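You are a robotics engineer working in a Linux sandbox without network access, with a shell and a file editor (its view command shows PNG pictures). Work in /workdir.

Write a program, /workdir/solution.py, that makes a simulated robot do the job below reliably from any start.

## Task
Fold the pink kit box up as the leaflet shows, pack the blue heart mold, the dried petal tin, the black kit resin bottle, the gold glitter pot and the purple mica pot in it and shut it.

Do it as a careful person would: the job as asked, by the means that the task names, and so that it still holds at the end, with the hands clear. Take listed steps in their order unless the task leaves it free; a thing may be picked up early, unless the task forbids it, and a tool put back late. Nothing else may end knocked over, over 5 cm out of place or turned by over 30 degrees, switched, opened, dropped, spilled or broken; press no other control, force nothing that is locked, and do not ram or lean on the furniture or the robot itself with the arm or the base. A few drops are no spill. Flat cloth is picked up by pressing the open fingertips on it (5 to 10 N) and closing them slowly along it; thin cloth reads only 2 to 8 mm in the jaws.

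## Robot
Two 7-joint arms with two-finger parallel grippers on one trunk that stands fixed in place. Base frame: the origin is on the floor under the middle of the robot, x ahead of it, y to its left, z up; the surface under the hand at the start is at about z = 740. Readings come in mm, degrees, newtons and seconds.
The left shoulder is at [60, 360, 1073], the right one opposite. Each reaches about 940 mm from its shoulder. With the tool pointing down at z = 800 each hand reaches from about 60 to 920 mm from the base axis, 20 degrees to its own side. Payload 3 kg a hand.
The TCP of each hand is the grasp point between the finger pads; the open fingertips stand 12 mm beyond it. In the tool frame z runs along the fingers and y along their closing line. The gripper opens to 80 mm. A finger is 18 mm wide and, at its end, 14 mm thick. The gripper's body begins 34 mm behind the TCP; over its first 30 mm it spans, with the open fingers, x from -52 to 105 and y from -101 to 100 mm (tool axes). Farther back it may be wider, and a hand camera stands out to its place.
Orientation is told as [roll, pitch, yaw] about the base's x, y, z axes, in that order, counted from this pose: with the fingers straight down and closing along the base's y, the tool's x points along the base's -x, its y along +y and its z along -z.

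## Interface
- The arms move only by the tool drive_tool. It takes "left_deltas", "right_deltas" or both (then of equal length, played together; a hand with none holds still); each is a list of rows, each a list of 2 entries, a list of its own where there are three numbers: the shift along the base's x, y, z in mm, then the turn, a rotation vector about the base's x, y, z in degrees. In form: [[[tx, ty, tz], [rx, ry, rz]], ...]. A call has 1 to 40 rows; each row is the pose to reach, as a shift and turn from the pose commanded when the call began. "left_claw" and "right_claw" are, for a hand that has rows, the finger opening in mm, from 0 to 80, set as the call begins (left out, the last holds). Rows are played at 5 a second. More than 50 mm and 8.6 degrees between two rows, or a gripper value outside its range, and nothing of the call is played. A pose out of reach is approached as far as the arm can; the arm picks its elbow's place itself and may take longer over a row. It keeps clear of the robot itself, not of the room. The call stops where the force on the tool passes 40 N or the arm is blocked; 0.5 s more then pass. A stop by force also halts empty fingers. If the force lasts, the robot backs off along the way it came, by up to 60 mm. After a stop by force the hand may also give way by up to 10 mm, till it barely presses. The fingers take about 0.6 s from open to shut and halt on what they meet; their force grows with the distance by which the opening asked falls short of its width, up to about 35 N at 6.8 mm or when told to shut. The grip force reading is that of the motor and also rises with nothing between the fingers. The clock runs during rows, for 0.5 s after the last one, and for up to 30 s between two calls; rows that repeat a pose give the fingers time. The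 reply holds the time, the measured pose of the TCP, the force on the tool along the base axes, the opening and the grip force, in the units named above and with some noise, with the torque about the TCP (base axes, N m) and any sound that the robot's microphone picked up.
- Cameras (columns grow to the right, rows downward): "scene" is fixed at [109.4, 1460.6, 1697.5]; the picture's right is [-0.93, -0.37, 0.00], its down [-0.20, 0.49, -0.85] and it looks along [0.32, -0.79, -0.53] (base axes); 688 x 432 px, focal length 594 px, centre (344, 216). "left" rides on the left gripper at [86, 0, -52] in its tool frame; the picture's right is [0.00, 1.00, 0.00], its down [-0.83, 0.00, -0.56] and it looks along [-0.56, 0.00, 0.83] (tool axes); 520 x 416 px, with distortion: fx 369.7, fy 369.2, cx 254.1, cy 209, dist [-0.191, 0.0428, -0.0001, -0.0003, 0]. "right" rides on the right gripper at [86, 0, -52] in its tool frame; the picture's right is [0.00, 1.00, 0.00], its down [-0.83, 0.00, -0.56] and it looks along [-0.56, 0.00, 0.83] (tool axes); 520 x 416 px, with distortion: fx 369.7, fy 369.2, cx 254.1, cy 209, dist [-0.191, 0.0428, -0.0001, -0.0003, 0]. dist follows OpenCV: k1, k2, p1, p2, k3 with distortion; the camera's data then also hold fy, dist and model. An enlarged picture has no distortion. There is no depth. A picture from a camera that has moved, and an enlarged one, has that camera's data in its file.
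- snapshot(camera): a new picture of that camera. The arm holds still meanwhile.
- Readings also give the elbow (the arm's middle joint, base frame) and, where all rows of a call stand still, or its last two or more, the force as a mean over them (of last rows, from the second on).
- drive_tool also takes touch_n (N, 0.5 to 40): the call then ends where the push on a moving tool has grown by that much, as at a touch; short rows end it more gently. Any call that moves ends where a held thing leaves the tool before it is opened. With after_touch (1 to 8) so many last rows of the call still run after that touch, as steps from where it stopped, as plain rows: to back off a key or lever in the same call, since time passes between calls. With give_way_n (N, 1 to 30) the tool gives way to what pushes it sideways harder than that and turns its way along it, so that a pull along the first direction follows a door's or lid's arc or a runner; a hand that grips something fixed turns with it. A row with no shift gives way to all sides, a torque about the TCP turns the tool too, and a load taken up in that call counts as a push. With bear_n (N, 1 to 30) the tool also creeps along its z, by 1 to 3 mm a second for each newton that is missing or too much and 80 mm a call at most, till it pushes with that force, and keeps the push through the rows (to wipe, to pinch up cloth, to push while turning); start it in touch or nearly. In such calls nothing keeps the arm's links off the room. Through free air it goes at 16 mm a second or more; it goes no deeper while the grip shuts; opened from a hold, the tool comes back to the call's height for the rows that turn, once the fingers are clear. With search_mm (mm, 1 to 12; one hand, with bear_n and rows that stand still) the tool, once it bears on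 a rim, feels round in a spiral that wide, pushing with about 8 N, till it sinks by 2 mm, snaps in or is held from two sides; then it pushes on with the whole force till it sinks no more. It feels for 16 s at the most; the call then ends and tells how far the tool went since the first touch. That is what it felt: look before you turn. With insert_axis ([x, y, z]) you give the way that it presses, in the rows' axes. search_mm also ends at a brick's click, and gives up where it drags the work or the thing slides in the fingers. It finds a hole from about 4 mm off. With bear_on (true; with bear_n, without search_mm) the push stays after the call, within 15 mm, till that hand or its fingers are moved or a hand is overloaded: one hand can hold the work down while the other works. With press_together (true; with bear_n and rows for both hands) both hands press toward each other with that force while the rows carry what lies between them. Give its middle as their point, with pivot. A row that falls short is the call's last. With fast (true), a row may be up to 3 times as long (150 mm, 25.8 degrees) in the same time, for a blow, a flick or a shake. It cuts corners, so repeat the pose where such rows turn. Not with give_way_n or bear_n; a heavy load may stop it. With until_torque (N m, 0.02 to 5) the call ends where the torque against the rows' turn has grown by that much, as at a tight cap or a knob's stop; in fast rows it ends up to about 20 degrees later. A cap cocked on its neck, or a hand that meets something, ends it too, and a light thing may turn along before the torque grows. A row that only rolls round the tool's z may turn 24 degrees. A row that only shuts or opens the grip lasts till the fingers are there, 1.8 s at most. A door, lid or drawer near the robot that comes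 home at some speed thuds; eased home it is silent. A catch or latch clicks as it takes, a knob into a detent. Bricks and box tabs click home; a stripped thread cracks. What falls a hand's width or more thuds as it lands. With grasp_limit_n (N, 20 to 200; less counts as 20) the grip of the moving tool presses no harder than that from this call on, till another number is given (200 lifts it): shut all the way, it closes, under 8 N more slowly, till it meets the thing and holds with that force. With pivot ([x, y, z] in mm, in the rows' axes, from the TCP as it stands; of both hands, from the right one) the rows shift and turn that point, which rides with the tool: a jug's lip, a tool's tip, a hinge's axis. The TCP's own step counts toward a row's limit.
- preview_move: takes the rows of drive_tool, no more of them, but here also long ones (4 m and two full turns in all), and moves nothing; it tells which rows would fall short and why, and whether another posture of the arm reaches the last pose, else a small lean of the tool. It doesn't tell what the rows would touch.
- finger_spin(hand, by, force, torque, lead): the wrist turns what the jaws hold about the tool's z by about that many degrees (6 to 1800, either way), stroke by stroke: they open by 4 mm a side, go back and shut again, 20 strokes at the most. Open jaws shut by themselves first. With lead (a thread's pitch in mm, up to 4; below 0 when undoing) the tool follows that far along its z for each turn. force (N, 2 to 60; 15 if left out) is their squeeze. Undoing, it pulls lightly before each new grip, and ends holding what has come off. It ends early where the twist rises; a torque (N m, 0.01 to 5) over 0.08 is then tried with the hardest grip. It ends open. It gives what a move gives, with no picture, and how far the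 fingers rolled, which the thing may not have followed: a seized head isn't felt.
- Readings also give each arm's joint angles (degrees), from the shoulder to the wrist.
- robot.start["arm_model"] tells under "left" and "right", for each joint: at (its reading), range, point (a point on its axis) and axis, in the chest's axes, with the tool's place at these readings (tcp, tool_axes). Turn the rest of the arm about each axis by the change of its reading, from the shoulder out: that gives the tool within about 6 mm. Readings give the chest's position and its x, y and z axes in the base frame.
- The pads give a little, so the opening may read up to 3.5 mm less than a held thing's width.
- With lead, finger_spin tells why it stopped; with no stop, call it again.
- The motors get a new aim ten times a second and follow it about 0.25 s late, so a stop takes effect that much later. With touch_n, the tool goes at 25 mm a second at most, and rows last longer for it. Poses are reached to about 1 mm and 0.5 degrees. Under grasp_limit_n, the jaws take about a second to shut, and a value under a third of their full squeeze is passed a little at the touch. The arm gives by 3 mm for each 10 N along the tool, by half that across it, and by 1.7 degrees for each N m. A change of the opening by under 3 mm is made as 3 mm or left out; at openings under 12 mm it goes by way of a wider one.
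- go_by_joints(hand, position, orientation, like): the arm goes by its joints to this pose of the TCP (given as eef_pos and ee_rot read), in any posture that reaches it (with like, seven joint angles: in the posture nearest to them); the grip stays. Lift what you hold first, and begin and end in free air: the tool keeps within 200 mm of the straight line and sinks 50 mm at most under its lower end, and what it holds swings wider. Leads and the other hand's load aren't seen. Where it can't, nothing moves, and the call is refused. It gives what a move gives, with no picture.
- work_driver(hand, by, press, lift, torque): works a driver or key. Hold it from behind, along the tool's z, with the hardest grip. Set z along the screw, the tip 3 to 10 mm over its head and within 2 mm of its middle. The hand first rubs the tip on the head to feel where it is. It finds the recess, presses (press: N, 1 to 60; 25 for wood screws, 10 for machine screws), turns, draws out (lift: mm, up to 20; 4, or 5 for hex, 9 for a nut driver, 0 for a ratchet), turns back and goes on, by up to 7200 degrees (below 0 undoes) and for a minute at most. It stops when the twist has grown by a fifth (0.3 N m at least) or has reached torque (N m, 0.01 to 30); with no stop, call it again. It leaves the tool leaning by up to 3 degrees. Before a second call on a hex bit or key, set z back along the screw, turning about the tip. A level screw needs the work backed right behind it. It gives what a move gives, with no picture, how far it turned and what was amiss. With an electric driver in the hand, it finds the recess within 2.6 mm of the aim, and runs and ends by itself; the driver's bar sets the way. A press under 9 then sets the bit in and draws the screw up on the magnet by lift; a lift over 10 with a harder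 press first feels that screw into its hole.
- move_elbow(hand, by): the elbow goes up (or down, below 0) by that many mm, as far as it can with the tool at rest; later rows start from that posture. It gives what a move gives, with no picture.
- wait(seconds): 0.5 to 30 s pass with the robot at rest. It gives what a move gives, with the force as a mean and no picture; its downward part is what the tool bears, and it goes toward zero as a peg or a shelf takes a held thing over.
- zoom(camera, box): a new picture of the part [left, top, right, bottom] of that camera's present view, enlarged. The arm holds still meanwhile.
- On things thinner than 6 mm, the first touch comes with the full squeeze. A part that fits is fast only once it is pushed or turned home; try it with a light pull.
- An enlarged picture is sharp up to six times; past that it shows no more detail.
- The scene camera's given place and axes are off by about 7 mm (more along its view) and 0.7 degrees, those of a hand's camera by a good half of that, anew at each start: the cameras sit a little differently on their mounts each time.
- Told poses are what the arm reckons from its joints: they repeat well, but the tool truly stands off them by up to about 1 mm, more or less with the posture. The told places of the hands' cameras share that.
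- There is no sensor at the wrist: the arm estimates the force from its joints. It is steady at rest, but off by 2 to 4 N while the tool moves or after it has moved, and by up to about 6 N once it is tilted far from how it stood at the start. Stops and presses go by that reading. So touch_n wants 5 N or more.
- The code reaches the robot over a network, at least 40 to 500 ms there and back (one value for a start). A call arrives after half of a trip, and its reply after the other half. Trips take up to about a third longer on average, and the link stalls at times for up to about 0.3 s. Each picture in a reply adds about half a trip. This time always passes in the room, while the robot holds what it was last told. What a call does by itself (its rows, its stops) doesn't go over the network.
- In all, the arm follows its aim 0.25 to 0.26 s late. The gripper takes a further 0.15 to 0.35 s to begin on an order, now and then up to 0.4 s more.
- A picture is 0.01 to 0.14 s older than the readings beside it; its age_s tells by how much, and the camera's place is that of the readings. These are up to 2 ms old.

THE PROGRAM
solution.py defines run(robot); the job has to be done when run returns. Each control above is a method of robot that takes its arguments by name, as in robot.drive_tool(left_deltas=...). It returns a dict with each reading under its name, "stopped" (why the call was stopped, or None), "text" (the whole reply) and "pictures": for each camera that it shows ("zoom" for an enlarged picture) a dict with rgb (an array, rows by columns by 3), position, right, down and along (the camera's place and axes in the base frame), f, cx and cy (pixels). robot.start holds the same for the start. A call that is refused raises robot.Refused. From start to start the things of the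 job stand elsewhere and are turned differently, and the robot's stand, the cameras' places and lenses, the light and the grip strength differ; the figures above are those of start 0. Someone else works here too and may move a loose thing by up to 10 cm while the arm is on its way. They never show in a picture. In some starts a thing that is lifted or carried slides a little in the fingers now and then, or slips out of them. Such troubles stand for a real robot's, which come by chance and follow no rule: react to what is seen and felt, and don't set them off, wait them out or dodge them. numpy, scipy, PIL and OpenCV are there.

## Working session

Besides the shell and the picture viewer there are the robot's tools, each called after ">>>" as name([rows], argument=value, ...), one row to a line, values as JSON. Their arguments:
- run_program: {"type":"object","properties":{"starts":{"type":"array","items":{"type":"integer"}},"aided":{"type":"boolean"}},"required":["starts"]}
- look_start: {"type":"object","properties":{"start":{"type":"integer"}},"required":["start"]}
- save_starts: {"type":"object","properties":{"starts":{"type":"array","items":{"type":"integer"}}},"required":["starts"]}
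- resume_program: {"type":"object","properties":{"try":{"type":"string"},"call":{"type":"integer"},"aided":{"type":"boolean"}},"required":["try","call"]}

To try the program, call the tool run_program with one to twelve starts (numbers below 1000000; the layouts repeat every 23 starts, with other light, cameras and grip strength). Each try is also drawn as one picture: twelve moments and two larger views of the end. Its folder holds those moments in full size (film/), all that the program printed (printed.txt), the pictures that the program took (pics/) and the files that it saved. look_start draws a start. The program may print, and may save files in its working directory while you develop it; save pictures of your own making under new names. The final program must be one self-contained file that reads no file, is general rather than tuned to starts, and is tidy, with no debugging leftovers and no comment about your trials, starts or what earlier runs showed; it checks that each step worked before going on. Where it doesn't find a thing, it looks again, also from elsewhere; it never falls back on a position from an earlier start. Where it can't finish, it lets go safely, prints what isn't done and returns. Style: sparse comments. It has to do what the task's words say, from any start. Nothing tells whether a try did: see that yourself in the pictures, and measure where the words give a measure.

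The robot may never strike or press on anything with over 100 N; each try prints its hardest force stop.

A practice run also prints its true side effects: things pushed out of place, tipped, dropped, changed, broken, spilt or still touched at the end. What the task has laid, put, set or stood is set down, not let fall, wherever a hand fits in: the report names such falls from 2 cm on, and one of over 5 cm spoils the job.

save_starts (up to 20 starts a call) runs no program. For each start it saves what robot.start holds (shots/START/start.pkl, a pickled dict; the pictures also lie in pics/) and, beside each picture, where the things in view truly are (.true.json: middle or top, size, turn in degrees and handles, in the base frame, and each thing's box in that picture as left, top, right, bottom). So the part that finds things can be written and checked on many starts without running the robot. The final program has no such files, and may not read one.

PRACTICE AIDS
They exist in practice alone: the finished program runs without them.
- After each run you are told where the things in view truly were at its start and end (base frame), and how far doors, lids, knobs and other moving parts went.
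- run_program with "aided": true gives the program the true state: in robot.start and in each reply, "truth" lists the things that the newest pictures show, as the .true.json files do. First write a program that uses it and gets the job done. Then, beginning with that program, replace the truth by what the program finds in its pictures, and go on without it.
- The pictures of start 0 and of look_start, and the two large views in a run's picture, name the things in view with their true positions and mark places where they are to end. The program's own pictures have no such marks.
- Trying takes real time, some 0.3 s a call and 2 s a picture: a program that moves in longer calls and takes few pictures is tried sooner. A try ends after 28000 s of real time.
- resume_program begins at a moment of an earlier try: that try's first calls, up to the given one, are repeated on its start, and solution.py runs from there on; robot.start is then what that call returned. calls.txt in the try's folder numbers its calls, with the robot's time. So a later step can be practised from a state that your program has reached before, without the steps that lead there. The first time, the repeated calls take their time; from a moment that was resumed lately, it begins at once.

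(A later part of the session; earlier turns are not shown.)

```bash
cd /workdir/src; sed -n 1,420p d_job.py
```

```text
FOLDING_PLACE = Frame((595, 215, TABLE), -8)
PACKING_PLACE = Frame((598, 82, TABLE), -9)


class Grasp(namedtuple('Grasp', 'place offset opening')):
    """The fingers at a good that lies at `place`, `offset` along it from its middle."""

    def pose(self, height):
        return self.place.pose(self.offset, 0, height)


class Job:
    def __init__(self, robot):
        self.arms = Arms(robot)
        self.eyes = Eyes(robot, self.arms)
        self.angle = self.eyes.angle
        self.attempt, self.gap, self.blocked, self.dropped, self.faults = 0, 90, [], set(), []

    @property
    def box(self):
        return self.eyes.box

    def feel_table(self, hand, edge, out):
        """Sets the fingertips down beside the card; returns how much higher than reckoned the table is."""
        arms = self.arms
        rise = arms.land(hand, edge(out, 3))
        if rise is None:
            # The fingers are beyond the table's edge, so the top of the card has to tell its height.
            arms.go({hand: [edge(out, 42), edge(-32, 42), edge(-32, 18)]}, step=20, hold=0)
            rise = (arms.land(hand, edge(-32, 6)) or 0) + 0.3
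            arms.go({hand: [edge(-32, 42), edge(out, 42), edge(out, 16)]}, step=20, hold=0)
            arms.go({hand: edge(out, 3 + rise)}, step=3, hold=2)
        return rise

    def crease(self, hand, edge, length, start, top):
        """Lifts a panel by its cut edge and folds it over to `top`, while the other hand pins the card.
        edge(r, z) is the pose with the fingers' leading lower edge r outside the hinge, z above the table."""
        arms = self.arms
        floor = 3 + (self.feel_table(hand, edge, length + 7) if start < 35 else 0)
        pressed = length - 7.5 - 1.5 * self.attempt
        arms.pin(OTHER[hand], 25)

        def follow(points, **options):
            arms.go({hand: [edge(r, z + floor) for r, z in points]}, **options)

        def arc(radius, angles):
            return [((radius - a / 15) * cos(a), (radius - a / 15) * sin(a)) for a in angles]

        def behind(angles):
            return [((length - 6) * cos(a) + 1.5 * sin(a) - 3, 1.5 + (length - 6) * sin(a) - 1.5 * cos(a))
                    for a in angles]

        # The edge creeps off the fingertips as it rises, so a second pass takes it from below.
        path = []
        if start < 10:
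            follow(arc(pressed, (0, 0, 0, 0, 3, 10, 20, 30, 40)), step=4, hold=0)
            path = [(length + 8, 22), (length + 8, 6)]
        if start < 35:
            path += [(length + 4, 2), (pressed - 2, 2)] + arc(pressed - 2, (3, 8, 18, 33))
        path += arc(length - 9.5, (55,)) + arc(length - 6, (78,))
        follow(path + behind(a for a in (90, 105, 120, 135, 145, 155, 165, 175) if a <= top), step=4)
        if top > 160:
            arms.bear(hand, 14)
        follow(behind(a for a in (160, 140, 120, 100) if a < top) + [(10, length + 15)], step=12, hold=0)

    def raise_side(self, side, hand):
        box, k, start = self.box, SIGN[hand], self.angle(('side', side))

        def edge(r, z):
            return box.pose(side * (91.5 + FINGER + r), 58 * k, z, -90 * k, 0, 15 * k)

        self.arms.reach({hand: edge(60, 14 if start < 35 else 40),
                         OTHER[hand]: box.pose(-12 * side, -60 * k, 12, 0, 0, -15 * k)}, dict.fromkeys(HANDS, 0))
        self.crease(hand, edge, 52, start, 175)

    def slide_by_side(self, hand, goal):
        arms, box, k = self.arms, self.box, SIGN[hand]

        def wall(frame, x):
            return frame.pose(x, 58 * k, 30, -90 * k, 0, 15 * k)

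        arms.go({OTHER[hand]: moved(arms.aim[OTHER[hand]], Y * -90 * k)}, hold=0)
        arms.reach({hand: wall(box, -91.5 - 40 * cos(self.angle(('side', -1))))}, {hand: 50})
        arms.go({hand: wall(box, -91.5)}, {hand: 0}, step=2, hold=3)
        arms.go({hand: wall(goal, -91.5)}, step=8, swing=2)
        arms.grip(hand, 40)

    def fold_ear(self, side, hand):
        arms, box, k, gap = self.arms, self.box, SIGN[hand], 56

        def pad(x, y, z):
            return box.pose(side * (x + gap / 2), k * y, z, -90 * k, 0, 15 * k)

        arms.reach({hand: pad(150, 120, 13), OTHER[hand]: box.pose(0, -102 * k, 12, 0, 0, -15 * k)},
                   {hand: gap, OTHER[hand]: 0})
        arms.pin(OTHER[hand], 16)
        # Pushed low and far from its hinge, the ear does not tip the side wall over.
        sweep = [pad(91.5 - 47 * sin(a), 92 + 47 * cos(a), 12) for a in (-40, -20, 0, 20, 40, 60, 80)]
        arms.go({hand: sweep + [pad(46, 84, 16), pad(50, 68, 20), pad(53, 56, 21)]}, step=9)
        # The outer finger backs the side wall while the inner one presses the ear against it.
        # A back ear must stay past square, or it rides on the back wall and blocks it.
        squeezed = 9 if hand == 'left' else 19
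        arms.go({hand: pad(93.5 - (squeezed + gap) / 2, 56, 21)}, {hand: squeezed}, step=8, hold=3)
        arms.go({hand: [pad(50, 56, 21), pad(50, 80, 22), pad(50, 90, 40), pad(50, 95, 70)]}, {hand: gap},
                step=12, hold=0)

    def reach_front(self, pose, width):
        self.arms.reach({'left': self.box.pose(-21, 55, 14, -31, 3, 14), 'right': pose}, {'left': 0, 'right': width})

    def crease_inner_wall(self):
        arms, box, deeper = self.arms, self.box, 1.5 * self.attempt

        def edge(r, z, lean=0):
            return box.pose(20, -139.5 - r, z, 0, 0, -lean, FINGER)

        def behind(a, lean, r=46):
            return edge(r * cos(a) + 1.5 * sin(a) - 3, 1.5 + r * sin(a) - 1.5 * cos(a), lean)

        self.reach_front(edge(66.5, 13), 0)
        floor = arms.land('right', edge(64.5, 0)) or 0
        arms.pin('left')
        rise = [(50.5, 0)] * 4 + [(50.5, 2), (50, 10), (48.5, 20), (44.5, 30), (37.5, 38), (25.5, 42), (10.5, 45)]
        arms.go({'right': [edge(r - deeper, z + floor) for r, z in rise]}, step=3, hold=0)
        arms.go({'right': [behind(90, 5), behind(110, 10), behind(130, 14), behind(145, 15)]}, step=4, hold=2)
        arms.go({'right': [behind(120, 12, 50), behind(100, 10, 55), edge(10.5, 70, 10)]}, step=12, hold=0)

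    def roll_front(self):
        arms, box, start = self.arms, self.box, self.angle('front')

        def pinch(a):
            lean = 10 - a / 5
            return box.pose(20, -86.5 - 53 * cos(a) - 33 * sin(lean), 1.5 + 53 * sin(a) + 33 * cos(lean), 0, 0, -lean)

        def pad(out, z, lean, width):
            return box.pose(20, -86.5 - out, z, 0, 0, -lean, -width / 2)

        def push(a):
            return pad(44 * cos(a), 1.5 + 44 * sin(a), 38, 80)

        if start > 80:
            arms.reach({'right': box.pose(20, -77, 15)}, {'right': 44})
            return self.latch()
        arms.clicks = 0
        if start < 18:
            self.reach_front(pinch(0), 60)
            arms.pin('left')
            arms.grip('right', 0)
            arms.go({'right': [pinch(a) for a in (15, 30, 40, 50)]}, step=5)
        else:
            self.reach_front(pad(80, 60, 10, 80), 80)
            arms.pin('left')
        arms.go({'right': [pad(80, 60, 10, 80), pad(75, 25, 38, 80), pad(62, 13, 38, 80)]}, {'right': 80}, step=12)
        # The outer finger raises the front wall, no further than upright, where it would lever the ears;
        # the inner one rolls the inner wall down.
        arms.go({'right': [pad(44, 13, 38, 80)] + [push(a) for a in (25, 40, 55, 70, 80, 85)]},
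                step=4, swing=3, hold=2)
        for stage in (3.5, 45, 38, 42), (3.5, 33, 35, 42), (3, 26, 28, 36), (2.5, 22, 20, 30), (2, 20, 15, 24):
            arms.go({'right': pad(*stage)}, {'right': stage[3]}, step=8, swing=3, hold=2)
        arms.lift('left')
        arms.go({'left': moved(arms.aim['left'], vec(0, 90, 20))}, hold=0)
        arms.go({'right': pad(2, 14, 0, 24)}, step=3, swing=3, hold=0)
        self.latch()

    def latch(self):
        """Squeezes the double wall. Rocking walks the tabs over the floor; letting go while pushing down
        sets them in their slots, with a click each."""
        arms, box = self.arms, self.box
        for push in 0, 20, 28, 28, 28, 28:
            arms.go({'right': box.pose(20, -79, 15)}, {'right': 0}, step=3, hold=2)
            for _ in range(3):
                if arms.width('right') < 10.5:
                    break
                arms.go({'right': [box.pose(20, -80, 15, 0, 0, lean) for lean in (8, -8, -8, 3)]}, swing=3)
            arms.go({'right': box.pose(20, -82, 10, 0, 0, 3)}, step=1.5, hold=2)
            if push:
                arms.bear('right', push)
                arms.grip('right', 15, bear_n=push, insert_axis=[0, 0, -1])
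            else:
                arms.grip('right', 15)
            if arms.clicks >= 2:
                break
        arms.grip('right', 70)

    def slide_by_front(self, goal):
        arms = self.arms
        arms.reach({'right': self.box.pose(20, -83, 20)}, {'right': 40})
        arms.grip('right', 0)
        arms.go({'right': goal.pose(20, -83, 20)}, step=10, swing=2)
        arms.grip('right', 40)

    def crease_on_lid(self, edge, length, start, top):
        self.arms.reach({'left': edge(length + 8, 14 if start < 35 else 36),
                         'right': self.box.pose(0, 178, 14, 90, 0, -20)}, dict.fromkeys(HANDS, 0))
        self.crease('left', edge, length, start, top)

    def crease_wing(self, side):
        box = self.box
        self.crease_on_lid(lambda r, z: box.pose(side * (87 + FINGER + r), 258, z, -90, 0, 17),
                           44, self.angle(('wing', side)), 175)

    def crease_flap(self):
        """The flap keeps much of its spring: that is what holds the lid shut."""
        box = self.box
        self.crease_on_lid(lambda r, z: box.pose(0, 309.5 + r, z - 2.5, -90), 44.5, self.angle('flap'), 105)

    def raise_back(self):
        arms, box = self.arms, self.box

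        def flap(a, rise=0, out=0):
            lean = 25 - 0.72 * a
            return box.pose(0, 86.5 + 212 * cos(a) + 24 * sin(lean) + out, 1.5 + 212 * sin(a) + 24 * cos(lean) + rise,
                            0, 0, lean)

        arms.reach({'left': flap(0, 0, 5), 'right': box.pose(-25, -83, 33, 0, -27)}, {'left': 70, 'right': 40})
        arms.go({'left': flap(0)}, dict.fromkeys(HANDS, 0), step=3, hold=3)
        # The empty box tips up at its rear; the arc rises with it, so that the lid stays taut and unbent.
        arc = [flap(a, min(26, a / 1.8)) for a in (10, 20, 30, 45, 60, 75, 85, 95, 95)]
        arms.go({'left': arc + [flap(80, 12), flap(65, 5), flap(52, 2)]}, step=12, swing=4)
        arms.go(claws={'left': 60, 'right': 40}, hold=3)
        arms.go({h: moved(arms.aim[h], Z * 60) for h in HANDS}, hold=0)
        # Holding the box by its front wall draws the inner wall up a little, so it is pressed home again.
        arms.reach({'right': box.pose(0, -80, 66, 90)}, {'right': 0})
        arms.pin('right', 28)

    def room(self, good, grasp):
        """How far the open fingers of that grasp stay from the other goods and the box's walls."""
        tips = np.array([grasp.place.point(grasp.offset + x, side * (grasp.opening / 2 + y))
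                         for x in (-9, 0, 9) for side in (-1, 1) for y in (0, FINGER)])
        x, y, _ = self.box.local(tips).T
        walls = abs(np.maximum(abs(x) - 91.5, abs(y) - 85)) - 12
        between_ears = (abs(x) < 20) & (y > 0)
        return min(walls[~between_ears].min(initial=99), self.spacing(good, tips))

    def spacing(self, good, points):
        others = [place for other, place in self.eyes.goods.items() if other is not good] + self.blocked
        return min((place.distance(points).min() for place in others), default=99)

    def inset(self, place):
        """How far a good lies inside the part of the box that the lid's wings and flap leave free."""
        x, y, _ = self.box.local(place.rim()).T
        return min(80 - abs(x).max(), y.min() + 70, 80 - y.max())

    def packed(self, good):
        return good in self.eyes.goods and good not in self.dropped and self.inset(self.eyes.goods[good]) > 0

    def grasp(self, good):
        """The grasp with which the fingers have most room to take the good."""
        place = self.eyes.goods[good]
        shape = place.shape
        turned = [Place(place.origin, wrap(place.yaw + angle - 40) + 40, shape) for angle in shape.grasp_turns()]
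        offsets = [offset for offset in (0, -10, 10, -20, 20) if abs(offset) <= shape.width / 2 * (not shape.is_round)]
        options = [Grasp(way, offset, shape.width + spare) for way in turned if -65 < way.yaw < 145
                   for offset in offsets for spare in (24, 14, 8)]
        return max(options, key=lambda grasp: min(self.room(good, grasp), 5) + grasp.opening / 10
                   - abs(grasp.place.yaw) / 60 - abs(grasp.offset) / 7)

    def slot(self, good, taken):
        """The grasp at the good's own place in the box or, if something lies in the way, at the nearest free one."""
        x, y, yaw = good.slot
        shape = taken.place.shape
        spots = [(x + dx, y + dy) for dx in range(-120, 121, 4) for dy in range(-120, 121, 4)
                 if abs(x + dx) < 60 and abs(y + dy) < 60]
        best, most = None, -np.inf
        for spot in sorted(spots, key=lambda spot: np.hypot(spot[0] - x, spot[1] - y)):
            for heading in yaw, 90 - yaw:
                place = Place(self.box.point(*spot, FLOOR), self.box.yaw + heading, shape)
                grasp = Grasp(place, taken.offset, shape.width + 7)
                margin = min(self.inset(place), self.spacing(good, place.rim()), self.room(good, grasp) + 1)
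                if margin > 3:
                    return grasp
                if margin > most:
                    best, most = grasp, margin
        return best

    def pick(self, good):
        """Returns the grasp with which the good is held, or None."""
        arms, eyes = self.arms, self.eyes
        for height, reach, among in (115, 120, GOODS), (max(42, TABLE + 66 - eyes.goods[good].origin[2]), 24, [good]):
            grasp = self.grasp(good)
            over = grasp.pose(height)
            arms.go({'right': [at_least(arms.aim['right'], over[0][2]), over]}, {'right': grasp.opening}, step=40, hold=2)
            if not eyes.look_at(good, reach, among):
                return None
        grasp = self.grasp(good)
        if self.room(good, grasp) < -1 and not all(map(self.packed, GOODS[GOODS.index(good) + 1:])):
            raise GiveUp(f'packing the {good.name}, which is hemmed in')
        arms.go({'right': grasp.pose(30)}, {'right': grasp.opening}, step=12, hold=0)
        if not arms.go({'right': grasp.pose(8)}, step=5, touch_n=9):
            if abs(arms.grip('right', 0, grasp_limit_n=28) - grasp.place.shape.width) < 5:
                return grasp
            arms.grip('right', grasp.opening)
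        return None

    def set_down(self, good, grasp):
        """Carries the good there and lets it go if it stands at the right height. Returns whether the hand is empty."""
        arms, high = self.arms, TABLE + 92
        if not arms.go({'right': [at_least(arms.aim['right'], high), at_least(grasp.pose(8), high)]}, carrying=True):
            arms.go({'right': grasp.pose(5.5)}, step=4, touch_n=8, carrying=True)
        if arms.grip('right', 0) < grasp.place.shape.width - 8:
            print(f'The {good.name} slipped out of the fingers.')
            self.dropped.add(good)
            self.eyes.fallen.add(good)
        elif arms.pose('right')[0][2] > grasp.pose(19)[0][2]:
            return False
        else:
            arms.grip('right', arms.width('right') + 8)
            self.dropped.discard(good)
        return True

    def pack(self, good):
        if good not in self.eyes.goods and not self.eyes.search(good, self.attempt % 5):
            return
        taken = self.pick(good)
        self.eyes.goods.pop(good, None)
        if taken:
            slot, empty = self.slot(good, taken), False
            with suppress(Jam):
                empty = self.set_down(good, slot)
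            if not empty:
                self.blocked += [slot.place] * self.attempt
                if not self.set_down(good, taken):
                    self.let_go()

    def shut(self):
        arms, box = self.arms, self.box

        def on_lid(back, lid, along, lean, width=80):
            """The front finger on the lid's outer face, that far from its hinge."""
            total = back + lid
            off = 1.5 + FINGER * max(0, sin(total + lean))
            y = 86.5 + 53.2 * cos(back) + along * cos(total) + off * sin(total)
            z = 1.5 + 53.2 * sin(back) + along * sin(total) - off * cos(total)
            return box.pose(0, y, z, 0, 0, lean, -width / 2)

        def astride(gap):
            """The rear finger on the back wall, the front one on the lid."""
            leans = np.arange(0, 80, 0.1)
            clear = np.minimum(*[(2 - span * cos(leans)) * sin(gap) + (span * sin(leans) - 12.7) * cos(gap)
                                 for span in (80, 80 + FINGER)])
            return box.pose(0, 88.5, 42, 0, 0, leans[np.argmax(clear > 1.5)], 40)

        def before(y, z, lean=40):
            return box.pose(0, y, z, 90, 0, -lean)

        if self.gap < 25:
            arms.reach({'left': astride(self.gap + 8)}, {'left': 80})
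        else:
            back, lid = self.angle('back'), self.angle('lid')
            # Under a low lid the hand opens less, to keep its rear finger off the table.
            width = np.clip((on_lid(back, lid, 140, 50, 0)[0][2] - TABLE - 17) / sin(50) - FINGER, 0, 80)
            start = on_lid(back, lid, 140, 50, width)
            under = moved(start, box.axes @ vec(0, 60, 0))
            arms.go({'left': [at_least(moved(arms.aim['left'], Y * 60), TABLE + 230), at_least(under, TABLE + 230)]},
                    step=45, swing=8, hold=0)
            arms.reach({'left': under, 'right': before(-108, 35, 30)}, {'left': width, 'right': 0})
            # The back wall has to stand before the lid comes down, or the wings land on the ears. So the
            # finger draws the lid outward as it raises it, and then pushes it over from near its hinge.
            arms.go({'left': [start, on_lid(45, 20, 140, 50, width)], 'right': before(-99, 35, 30)},
                    step=10, swing=4, hold=0)
            arms.go({'left': [on_lid(60, 22, 138, 50), on_lid(80, 26, 135, 48)]}, {'left': 80}, step=10, swing=4, hold=0)
            arms.go({'left': [on_lid(78, 28, 95, 44), on_lid(78, 28, 55, 42)]}, step=10, swing=4, hold=0)
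            arms.go({'left': on_lid(86, 38, 58, 42)}, step=6, swing=3, hold=0)
            arms.go({'left': [on_lid(88, 47, 62, 46), astride(37)]}, step=5, swing=3)
            arms.go({'right': [before(-130, 60), before(-135, 105)]})
            arms.go({'left': [astride(28), astride(19)]}, step=6, swing=3)
            arms.go({'right': [before(-105, 98), before(-95, 87), before(-85, 78), before(-76, 72)]}, step=5, hold=2)
            arms.go({'left': astride(11)}, step=4, swing=2)
            arms.go({'right': [before(-100, 80), before(-150, 130)]}, step=15)
        arms.go({'left': [astride(5), astride(-1)]}, step=3, swing=2, hold=2)
        arms.go({'left': moved(astride(10), box.axes @ vec(0, 10, 10))}, step=20, hold=0)

    def check_lid(self):
        self.gap = self.eyes.lid_gap()
        if self.gap >= 25:
            self.eyes.track(60, {'back': 35, 'lid': 35, 'flap': 54}, distance=380)

    def let_go(self):
        """Loosens what the hands grip or straddle, so that they can be lifted without it."""
        arms = self.arms
        claws = {hand: min(80, arms.width(hand) + 22) for hand in HANDS
                 if 11 < arms.width(hand) < 70 or arms.width(hand) > 1 and arms.last[hand + '_gripper_force'] > 5}
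        if claws:
            arms.go(claws=claws, hold=3)

    def until(self, what, done, step, look, attempts=4, stops=3, prepare=None):
        """Repeats a step, with a look after it, until it is done. Tries that are stopped count apart."""
        attempt = stop = 0
        while not done():
            if attempt == attempts or stop == stops:
                raise GiveUp(what)
            if prepare:
                prepare()
            self.attempt = attempt
            try:
                step()
                attempt += 1
            except Jam as jam:
                print(f'Stopped while {what}: {jam}')
                stop += 1
                self.let_go()
            look()

    def slide(self, step, goal, y=0, slack=15):
        def there():
            return np.linalg.norm(self.box.origin - goal.origin) < slack and abs(self.box.yaw - goal.yaw) < slack / 3.5

        self.until('moving the box', there, partial(step, goal), partial(self.eyes.track, y, place=goal))

    def fold(self, what, step, folds, done, prepare=None, y=0, distance=320):
        """Does a step that should leave the hinges at `folds`. `done` is a test, or the least fold of the first."""
        look = partial(self.eyes.track, y, folds, distance=distance)
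        test = done if callable(done) else lambda: self.angle(next(iter(folds))) > done
        self.until(what, test, step, look, stops=9, prepare=prepare)

    def fold_side(self, side, hand, prepare=None):
        folds = {('side', side): 88, ('ear', side, -1): -38, ('ear', side, 1): -38}
        self.fold('raising a side wall', partial(self.raise_side, side, hand), folds, 76, prepare)
```

```bash
cd /workdir/src; sed -n 420,480p d_job.py; echo ------; cat x_dev.py y_drop.py; echo -----; cat ../dev/mock3.py
```

```text
    def fold_tray(self):
        self.eyes.find_blank()
        first = 'left' if self.box.yaw < 5 else 'right'
        self.fold_side(-1, first)
        self.slide(partial(self.slide_by_side, first), FOLDING_PLACE)
        recentre = partial(self.slide, partial(self.slide_by_side, 'left'), FOLDING_PLACE, slack=28)
        self.fold_side(1, 'left', recentre)
        for hand, rest in ('left', 92), ('right', 82):
            for side in 1, -1:
                self.fold('folding an ear in', partial(self.fold_ear, side, hand), {('ear', side, SIGN[hand]): rest},
                          rest - 9, recentre)
        self.fold('creasing the inner wall', self.crease_inner_wall, {'top': 66, 'inner': 7},
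                  lambda: self.angle('top') + self.angle('inner') > 50, recentre, -30)
        rolled = {'front': 89.5, 'top': 83, 'inner': 96, ('ear', -1, -1): 90, ('ear', 1, -1): 90}
        try:
            self.fold('latching the inner wall', self.roll_front, rolled,
                      lambda: self.angle('front') > 80 and self.arms.clicks >= 2, recentre)
        except GiveUp as failure:
            if self.angle('front') < 80:
                raise
            self.faults.append(f'{failure}: it stands, but its tabs were not heard to click')
        self.eyes.fix({**rolled, ('side', -1): 89, ('side', 1): 89})

    def fold_lid(self):
        fold = partial(self.fold, prepare=partial(self.slide, self.slide_by_front, PACKING_PLACE, 130), y=130)
        for side in 1, -1:
            fold('folding a wing', partial(self.crease_wing, side), {('wing', side): 95}, 85)
        fold('folding the flap', self.crease_flap, {'flap': 57}, 38)
        self.fold('raising the back wall', self.raise_back, {'back': 30, 'lid': 4, 'flap': 47},
                  lambda: self.angle('back') + self.angle('lid') > 12, y=60, distance=360)

    def pack_all(self):
        self.arms.withdraw({'left': self.box.pose(-60, 330, 230, 0, 0, 10)})
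        for last_round in False, True:
            for good in GOODS:
                try:
                    self.until(f'packing the {good.name}', partial(self.packed, good), partial(self.pack, good),
                               self.eyes.look_into_box, 2 if last_round else 5)
                except GiveUp as failure:
                    self.faults += [str(failure)] * last_round

    def shut_up(self):
        self.eyes.track(60, distance=360)
        self.until('shutting the lid', lambda: self.gap < 3, self.shut, self.check_lid)


def run(robot):
    job = Job(robot)
    try:
        job.fold_tray()
        job.fold_lid()
        job.pack_all()
        job.shut_up()
    except (GiveUp, Jam) as failure:
        job.faults.append(f'{failure}, and all that follows it')
        with suppress(Jam):
            job.let_go()
            job.arms.lift(*HANDS, height=TABLE + 200)
    for fault in job.faults:
        print('Not done:', fault)
------


# ---- dev only
import sys,pickle,time,builtins,copy
np.set_printoptions(suppress=True,linewidth=200,precision=1)
KEYS={'left side':('side',-1),'right side':('side',1),'left front ear':('ear',-1,-1),'right front ear':('ear',1,-1),'left back ear':('ear',-1,1),'right back ear':('ear',1,1),'front wall':'front','wall top':'top','inner wall':'inner','back wall':'back','lid':'lid','left lid wing':('wing',-1),'right lid wing':('wing',1),'lid flap':'flap'}
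ABBR=dict(zip(KEYS.values(),'LS RS LF RF LB RB FW WT IW BW LID LW RW FL'.split()))
VERBOSE=[]; TRUTH={}; LOG=[]; CALLS=[0]; FRESH={}; SHOWN={}; STATES=[]; OUT=[]; TRACE=[]; LOUD=False; NOW={}
def print(*a):
    t=' '.join(map(str,a)); OUT.append(t)
    if LOUD or t.startswith(('Not done','Stopped')): builtins.print(t)
class Spy:
    def __init__(s,r): s.r=r; s.start=r.start; s.Refused=r.Refused; s.take(r.start); CALLS[0]=0
    def take(s,o):
        CALLS[0]+=1
        for t in o.get('truth') or []: n=t['name'].replace('pink kit box ',''); TRUTH[n]=t; FRESH[n]=CALLS[0]
        if 'left_eef_pos' in o: NOW.update({k:v for k,v in o.items() if k not in('pictures','truth')})
        return o
    def __getattr__(s,n):
        def f(**k):
            try: o=s.take(getattr(s.r,n)(**k))
            except s.r.Refused as e:
                print(f'   #{CALLS[0]} REFUSED',WHERE(),str(e)[:200]); raise
            TRACE.append(dict(call=CALLS[0],name=n,where=WHERE(),args=k,reply={k:v for k,v in o.items() if k not in('pictures',)}))
            if n!='snapshot':
                ex=[l for l in o['text'].split('\n') if not l.startswith(('time_s','left_','right_','chest','left joints allow','right joints allow','stops so far')) and 'as much as was asked' not in l and 'held thing left' not in l]
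                if VERBOSE: print(f' #{CALLS[0]}',WHERE().split('<')[-1],' '.join(f'{ABBR[v]}={TRUTH[k]["now"]:.0f}' for k,v in KEYS.items() if ABBR[v] in VERBOSE and FRESH.get(k)==CALLS[0]),*[f"{h[0]}F{np.round(o[h+'_wrist_force']).astype(int).tolist()} w{o[h+'_width']} g{o[h+'_gripper_force']:.0f}" for h in HANDS if h in VERBOSE],*([TRUTH['pink kit box']['centre'][:2],TRUTH['pink kit box']['yaw'],TRUTH['pink kit box']['tilt'] or ''] if TRUTH else []))
                if ex: print(f'   #{CALLS[0]} !!',WHERE(),' | '.join(ex)[:170])
            return o
        return f
def WHERE(n=2):
    f=sys._getframe(1); w=[]
    while f:
        if f.f_code.co_name not in ('f','drive','go','run','until','work','follow','WHERE','<module>','wrapped','picture','dev_picture','shoot','<listcomp>','<lambda>','REPORT','fold','slide') and f.f_code.co_filename==WHERE.__code__.co_filename: w.append(f'{f.f_code.co_name}:{f.f_lineno}')
        f=f.f_back
    return '<'.join(w[:n])
PIV={'back wall':(0,86.6),'right side':(91.5,0),'left side':(-91.5,0),'front wall':(0,-86.6)}
def TRUEBOX():
    t=TRUTH['pink kit box']; A=[(0,0)];B=[t['centre'][:2]]
    for k,v in PIV.items():
        if k in TRUTH and FRESH[k]>=CALLS[0]-1: A.append(v);B.append(TRUTH[k]['pivot'][:2])
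    A=np.array(A,float);B=np.array(B,float); yaw=t['yaw']
    if len(A)>=4:
        a=A-A.mean(0);c=B-B.mean(0); yaw=(yaw+2*np.degrees(np.arctan2((a[:,0]*c[:,1]-a[:,1]*c[:,0]).sum(),(a*c).sum())))/3
    return Frame((*(B-A@turn(Z,yaw)[:2,:2].T).mean(0),TABLE),yaw)
def TRUEANGLES(): return {v:TRUTH[k]['now'] for k,v in KEYS.items() if k in TRUTH and FRESH[k]>=CALLS[0]-1}
def dev_picture(s,h):
    o=s.robot.snapshot(camera=h); p=dict(o['pictures'][h]); p['rgb']=cv2.imencode('.png',p['rgb'])[1]
    LOG.append(dict(hand=h,pic=p,where=WHERE(3),call=CALLS[0],truth=dict(TRUTH),fresh=dict(FRESH),mount=s.mounts[h].copy(),state=copy.copy(s.state),loose=list(s.loose)))
    return Picture(o['pictures'][h],s.mounts[h])
Eyes.picture=dev_picture
QUAL=[0]
_quality=Fit.quality
def dev_quality(s): QUAL[0]=_quality(s); return QUAL[0]
Fit.quality=dev_quality
def SAVE(s): STATES.append(dict(call=CALLS[0],state=s.state.tolist(),mounts={h:m.tolist() for h,m in s.mounts.items()},loose=list(s.loose),goods={g.name:(f.origin.tolist(),float(f.yaw)) for g,f in s.goods.items()}))
def REPORT(s,tag,t0):
    SAVE(s); A=TRUEANGLES() if TRUTH else {}; parts=[]
    for k,n in ABBR.items():
        a=s.angle(k); bad=k in A and abs(A[k]-a)>5
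        if abs(a-SHOWN.get(k,0))>4 or bad: parts.append(f'{n}={a:.0f}'+(f'(true {A[k]:.0f})' if bad else '')); SHOWN[k]=a
    e=''
    if TRUTH: B=TRUEBOX(); e=f'err {s.state[0]-B.origin[0]:.1f},{s.state[1]-B.origin[1]:.1f},{s.state[2]-B.yaw:.1f}'
    print(f'#{CALLS[0]} t{NOW["time_s"]:.0f}',tag,*parts,f'box {s.state[0]:.0f},{s.state[1]:.0f},{s.state[2]:.1f}',e,f'q{QUAL[0]:.2f}','j3',*[f"{NOW[h+'_joint angles'][2]:.0f}" for h in HANDS],f'cpu{time.process_time()-t0:.0f}')
def GOODREP(s,gs):
    w=[]
    for g in gs:
        if g not in s.goods: w.append(g.name.split()[-2]+':-'); continue
        f=s.goods[g]; t=TRUTH.get(g.name); w.append(f'{g.name.split()[-2]}:'+(f'in{s.box.local(f.origin)[:2].round().astype(int).tolist()}' if s.inside(f.origin) else f'{f.origin.round().astype(int).tolist()}'))
        if t: w[-1]+=f'e{np.linalg.norm(f.origin[:2]-t["centre"][:2]):.1f}'+('' if g.colour else f'/{wrap(f.yaw-t["yaw"],90):.0f}')+(f' S{g.shapes.index(f.shape)}T{t["tilt"]}' if t['tilt']>5 or f.shape is not g.shapes[0] else '')
    return ' '.join(w)
def hook(name,after):
    inner=getattr(Eyes,name)
    def wrapped(s,*a,**k):
        t0=time.process_time(); r=inner(s,*a,**k); after(s,t0,r,*a); return r
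    setattr(Eyes,name,wrapped)
STEP=['']
hook('find_blank',lambda s,t0,r:REPORT(s,'blank '+str([m.round(1).tolist() for m in s.mounts.values()]),t0))
hook('track',lambda s,t0,r,*a:REPORT(s,STEP[0],t0))
hook('look_into_box',lambda s,t0,r:REPORT(s,'into '+GOODREP(s,[g for g in GOODS if g in s.goods and s.inside(s.goods[g].origin)]),t0))
hook('search',lambda s,t0,r,*a:print(f'#{CALLS[0]} search',GOODREP(s,GOODS),f'cpu{time.process_time()-t0:.0f}'))
hook('look_at',lambda s,t0,r,g,*a:print(f'#{CALLS[0]}   look',GOODREP(s,[g]),f'cpu{time.process_time()-t0:.0f}'))
hook('lid_gap',lambda s,t0,r:print(f'#{CALLS[0]} gap',r,{ABBR[k]:a for k,a in (TRUEANGLES() if TRUTH else {}).items() if k in('back','lid','flap')}))
_until=Job.until
def dev_until(s,what,*a,**k): STEP[0]=what.split()[-1]; return _until(s,what,*a,**k)
dev_until.__code__=dev_until.__code__.replace(co_name='until')
Job.until=dev_until
_run=run
def run(robot):
    try: _run(Spy(robot))
    finally:
        open('out.txt','w').write('\n'.join(OUT)+'\n')
        pickle.dump(LOG,open('log.pkl','wb')); pickle.dump(STATES,open('states.pkl','wb')); pickle.dump(TRACE,open('trace.pkl','wb'))


# ---- dev only: lets each good go once on the way, to see how it lands and whether it is recovered
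_set_down=Job.set_down; DROPPED=set(); RNG=[]
def set_down(s,good,grasp):
    arms=s.arms
    if good.name in DROPPED: return _set_down(s,good,grasp)
    DROPPED.add(good.name); go=arms.go
    if not RNG: RNG.append(np.random.default_rng(int(NOW['time_s']*10)))
    def once(paths,*a,**k):
        arms.go=go
        up=paths['right'][0]; go({'right':up},hold=0)
        rows=arms.rows({'right':paths['right'][1:]},30,7)['right']; n=len(rows)
        far=[i for i,r in enumerate(rows) if s.box.local(r[0])[1]>-165]
        i=max(0,int(RNG[0].choice(far))-2)
        if i: arms.drive({'right':rows[:i]},{},{})
        arms.drive({'right':(rows[i:]+rows[-1:]*5)[:5]},{'right':min(80,arms.width('right')+8)},{})
        arms.grip('right',0); t=TRUTH.get(good.name)
        if t: print(f'#{CALLS[0]} DROP',good.name,'from',s.box.local(rows[min(n-1,i+2)][0])[:2].round(),'to',s.box.local(vec(*t['centre'])).round(),'tilt',t['tilt'])
        return 'held thing left'
    arms.go=once
    return _set_down(s,good,grasp)
Job.set_down=set_down
-----
import sys,pickle,json,numpy as np,runpy,io,contextlib
from scipy.spatial.transform import Rotation as Rot
L=runpy.run_path('dev/lib.py')
def load():
    G={'__name__':'m'}; exec(compile(open('solution.py').read(),'solution.py','exec'),G); return G
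class Mock:
    class Refused(Exception): pass
    def __init__(s,i,G):
        st=pickle.load(open(f'shots/{i}/start.pkl','rb')); s.G=G
        s.p={h:(np.array(st[h+'_eef_pos']),L['rpy'](*st[h+'_ee_rot'])) for h in ('left','right')}
        s.T={t['name']:t for j in (0,i) for t in json.load(open(f'shots/{j}/pics/000_scene.true.json'))['things'] if 'now' not in t}
        s.w={'left':80,'right':80}; s.start=s.reply(); s.out={}; s.n=0; s.held=0
    def reply(s):
        r=dict(stopped=None,text='time_s',pictures={},time_s=0)
        for h,(p,R) in s.p.items():
            r[h+'_eef_pos']=list(p); r[h+'_ee_rot']=list(Rot.from_matrix(R@L['R0']).as_euler('xyz',degrees=True)); r[h+'_wrist_force']=[0,0,0]; r[h+'_width']=s.w[h]; r[h+'_joint angles']=[0]*7
        return r
    def drive_tool(s,**k):
        stop=None; rows={h:[(s.p[h][0]+d[0],Rot.from_rotvec(d[1],degrees=True).as_matrix()@s.p[h][1]) for d in k[h+'_deltas']] for h in s.p if h+'_deltas' in k}
        N=len(next(iter(rows.values()))); s.n+=N
        c=[];pl=[];d=[]
        for i in sorted(set(list(range(0,N,2))+[N-1])):
            P=[rows[h][i] if h in rows else s.p[h] for h in ('left','right')]
            c.append((L['clearance'](*P),i)); pl.append(L['planner'](*P)); d+=[L['skeleton'](h,rows[h][i])[3] for h in rows]
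        xm=min(p[0] for h in rows for p,_ in rows[h])
        if min(c)[0]<8 or min(pl)<12 or max(d)>712 or xm<450: s.out.setdefault(s.G['WHERE'](3),[]).append(f'{s.G["STEP"][0]} c{min(c)[0]:.0f}@{min(c)[1]}/{N} p{min(pl):.0f} r{max(d):.0f} x{xm:.0f}')
        for h in rows:
            p,R=rows[h][-1]
            if 'touch_n' in k and p[2]<755 and k['touch_n']<7: p[2]=755; stop='as much as was asked'
            s.p[h]=(p,R); s.w[h]=k.get(h+'_claw',s.w[h])
            if s.w[h]==0 and ('grasp_limit_n' in k or 'set_down' in s.G['WHERE'](3)): s.w[h]=s.held
        r=s.reply(); r['stopped']=stop; return r
for i in map(int,sys.argv[1:]):
    G=load(); m=Mock(i,G); J,E=G['Job'],G['Eyes']; F=G['Frame']; Fit=G['Fit']
    t=m.T['pink kit box']; true=np.r_[t['centre'][:2],t['yaw'],np.zeros(14)]
    E.picture=lambda s,h:None
    class FakeFit:
        def __init__(s,card,pictures,state): s.state=np.array(state,float) if G['STEP'][0] else true.copy()
        def search_place(s,*a,**k): pass
        refine=settle=search_place
        def quality(s): return 1
        def score(s,*a): return 1
    G['Fit']=FakeFit; G['REPORT']=lambda *a:0; G['GOODREP']=lambda *a:''
    world={g:G['Place']((*m.T[g.name]['centre'][:2],748),m.T[g.name]['yaw']+90,g.shapes[0]) for g in G['GOODS']}
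    E.spot=lambda s,p,c,r,a=G['GOODS']:G['spot_goods'](p,c,r,a,0)
    G['spot_goods']=lambda p,c,r,goods,fallen:{g:(0.9,f) for g,f in world.items() if g in goods and abs(f.origin-c)[:2].max()<r}
    def gap(s): s.shoot(G['box_views'](s.box.origin,420)); return 0
    E.lid_gap=gap
    sd,pk,lt=J.set_down,J.pick,J.latch
    def set_down(s,good,g):
        frame=g.place; world[good]=frame; print(good.name,s.box.local(frame.origin).round(),round(frame.yaw-s.box.yaw),file=sys.stderr if len(sys.argv)==2 else None); return sd(s,good,g)
    def pick(s,g):
        m.held=g.shapes[0].width; r=pk(s,g); print('  took',round(r.place.yaw),r.offset,round(s.room(g,r)),file=sys.stderr if len(sys.argv)==2 else None); return r
    def latch(s): s.arms.clicks=2; lt(s)
    J.set_down,J.pick,J.latch=set_down,pick,latch
    with contextlib.redirect_stdout(io.StringIO()): G['_run'](G['Spy'](m))
    print(i,'rows',m.n,[l for l in G['OUT'] if l.startswith(('Not','Stopp'))])
    for k,v in m.out.items(): print('  ',k,v)
```

```bash
cd /workdir; grep -n -B6 -A4 REFUSED runs/070_start94/out.txt | cut -c1-260 | head -50; grep -h "out of reach\|fell short\|falls short" runs/06*_start*/out.txt runs/070_start*/out.txt | cut -c1-220 | sort | uniq -c | sort -rn | head -20
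```

```text
89-   #437 !! pick:1066<pack:1098 right hand out of reach, approached as far as the arm can: row 3 (row 3: the arm is stretched; short by 16.0 mm and 5.0 degrees)
90-#438   look heart:[889, 83, 740]e252.7/7 S2T180 cpu1
91-   #439 !! pick:1066<pack:1098 right hand out of reach, approached as far as the arm can: row 2 (row 2: the arm is stretched; short by 20.0 mm and 6.0 degrees)
92-#440   look heart:[890, 86, 740]e254.0/9 S2T180 cpu0
93-   #441 !! pick:1072<pack:1098 right hand out of reach, approached as far as the arm can: row 1 (row 1: the arm is stretched; short by 8.0 mm and 2.0 degrees)
94-   #442 !! pick:1073<pack:1098 right hand out of reach, approached as far as the arm can: row 2 (row 2: the arm is stretched; short by 6.0 mm and 1.0 degrees)
95:   #442 REFUSED pick:1073<pack:1098 row 1 steps farther than a row can; nothing moved
96-Stopped while packing the blue heart mold: row 1 steps farther than a row can; nothing moved
97-#445 t1100 into petal:in[44, -40]e11.7/1 resin:in[-39, 8]e1.0/2 mica:in[16, 54]e1.9 WT=83(true 92) IW=96(true 87) box 609,82,-7.9 err -0.8,-0.5,0.0 q0.82 j3 -9 6 cpu1
98-   #446 !! pick:1066<pack:1098 right hand out of reach, approached as far as the arm can: row 8 (row 8: the arm is stretched; short by 23.0 mm and 7.0 degrees)
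99-#447   look heart:- cpu2
      1    #95 !! reach:181<fold_ear:839 right hand out of reach, approached as far as the arm can: row 15 (row 15: the arm is stretched; short by 25.0 mm and 0.0 degrees)
      1    #67 !! reach:181<fold_ear:808 right hand out of reach, approached as far as the arm can: row 15 (row 15: the arm is stretched; short by 25.0 mm and 0.0 degrees)
      1    #446 !! pick:1066<pack:1098 right hand out of reach, approached as far as the arm can: row 8 (row 8: the arm is stretched; short by 23.0 mm and 7.0 degrees)
      1    #442 !! pick:1073<pack:1098 right hand out of reach, approached as far as the arm can: row 2 (row 2: the arm is stretched; short by 6.0 mm and 1.0 degrees)
      1    #441 !! pick:1072<pack:1098 right hand out of reach, approached as far as the arm can: row 1 (row 1: the arm is stretched; short by 8.0 mm and 2.0 degrees)
      1    #439 !! pick:1066<pack:1098 right hand out of reach, approached as far as the arm can: row 2 (row 2: the arm is stretched; short by 20.0 mm and 6.0 degrees)
      1    #437 !! pick:1066<pack:1098 right hand out of reach, approached as far as the arm can: row 3 (row 3: the arm is stretched; short by 16.0 mm and 5.0 degrees)
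      1    #427 !! pick:1066<pack:1098 right hand out of reach, approached as far as the arm can: row 8 (row 8: the arm is stretched; short by 21.0 mm and 6.0 degrees)
      1    #319 !! withdraw:194<search:729 right hand out of reach, approached as far as the arm can: row 6 (row 6: the arm is stretched; short by 8.0 mm and 0.0 degrees)
      1    #309 !! withdraw:194<search:729 right hand out of reach, approached as far as the arm can: row 6 (row 6: the arm is stretched; short by 7.0 mm and 0.0 degrees)
      1    #299 !! withdraw:194<search:729 right hand out of reach, approached as far as the arm can: row 6 (row 6: the arm is stretched; short by 10.0 mm and 0.0 degrees)
      1    #290 !! withdraw:194<search:718 right hand out of reach, approached as far as the arm can: row 5 (row 5: the arm is stretched; short by 11.0 mm and 0.0 degrees)
      1    #287 !! withdraw:194<search:718 right hand out of reach, approached as far as the arm can: row 5 (row 5: the arm is stretched; short by 11.0 mm and 1.0 degrees)
      1    #279 !! withdraw:194<search:729 right hand out of reach, approached as far as the arm can: row 5 (row 5: the arm is stretched; short by 24.0 mm and 1.0 degrees)
      1    #271 !! withdraw:194<search:718 right hand out of reach, approached as far as the arm can: row 5 (row 5: the arm is stretched; short by 11.0 mm and 0.0 degrees)
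      1    #270 !! withdraw:194<search:718 right hand out of reach, approached as far as the arm can: row 5 (row 5: the arm is stretched; short by 10.0 mm and 0.0 degrees)
      1    #269 !! withdraw:194<search:729 right hand out of reach, approached as far as the arm can: row 6 (row 6: the arm is stretched; short by 8.0 mm and 0.0 degrees)
      1    #259 !! withdraw:194<search:729 right hand out of reach, approached as far as the arm can: row 6 (row 6: the arm is stretched; short by 9.0 mm and 0.0 degrees)
      1    #230 !! withdraw:194<search:718 right hand out of reach, approached as far as the arm can: row 5 (row 5: the arm is stretched; short by 23.0 mm and 1.0 degrees)
      1    #211 !! _run:1319 right hand out of reach, approached as far as the arm can: row 3 (row 3: the arm is stretched; short by 24.0 mm and 0.0 degrees)
```

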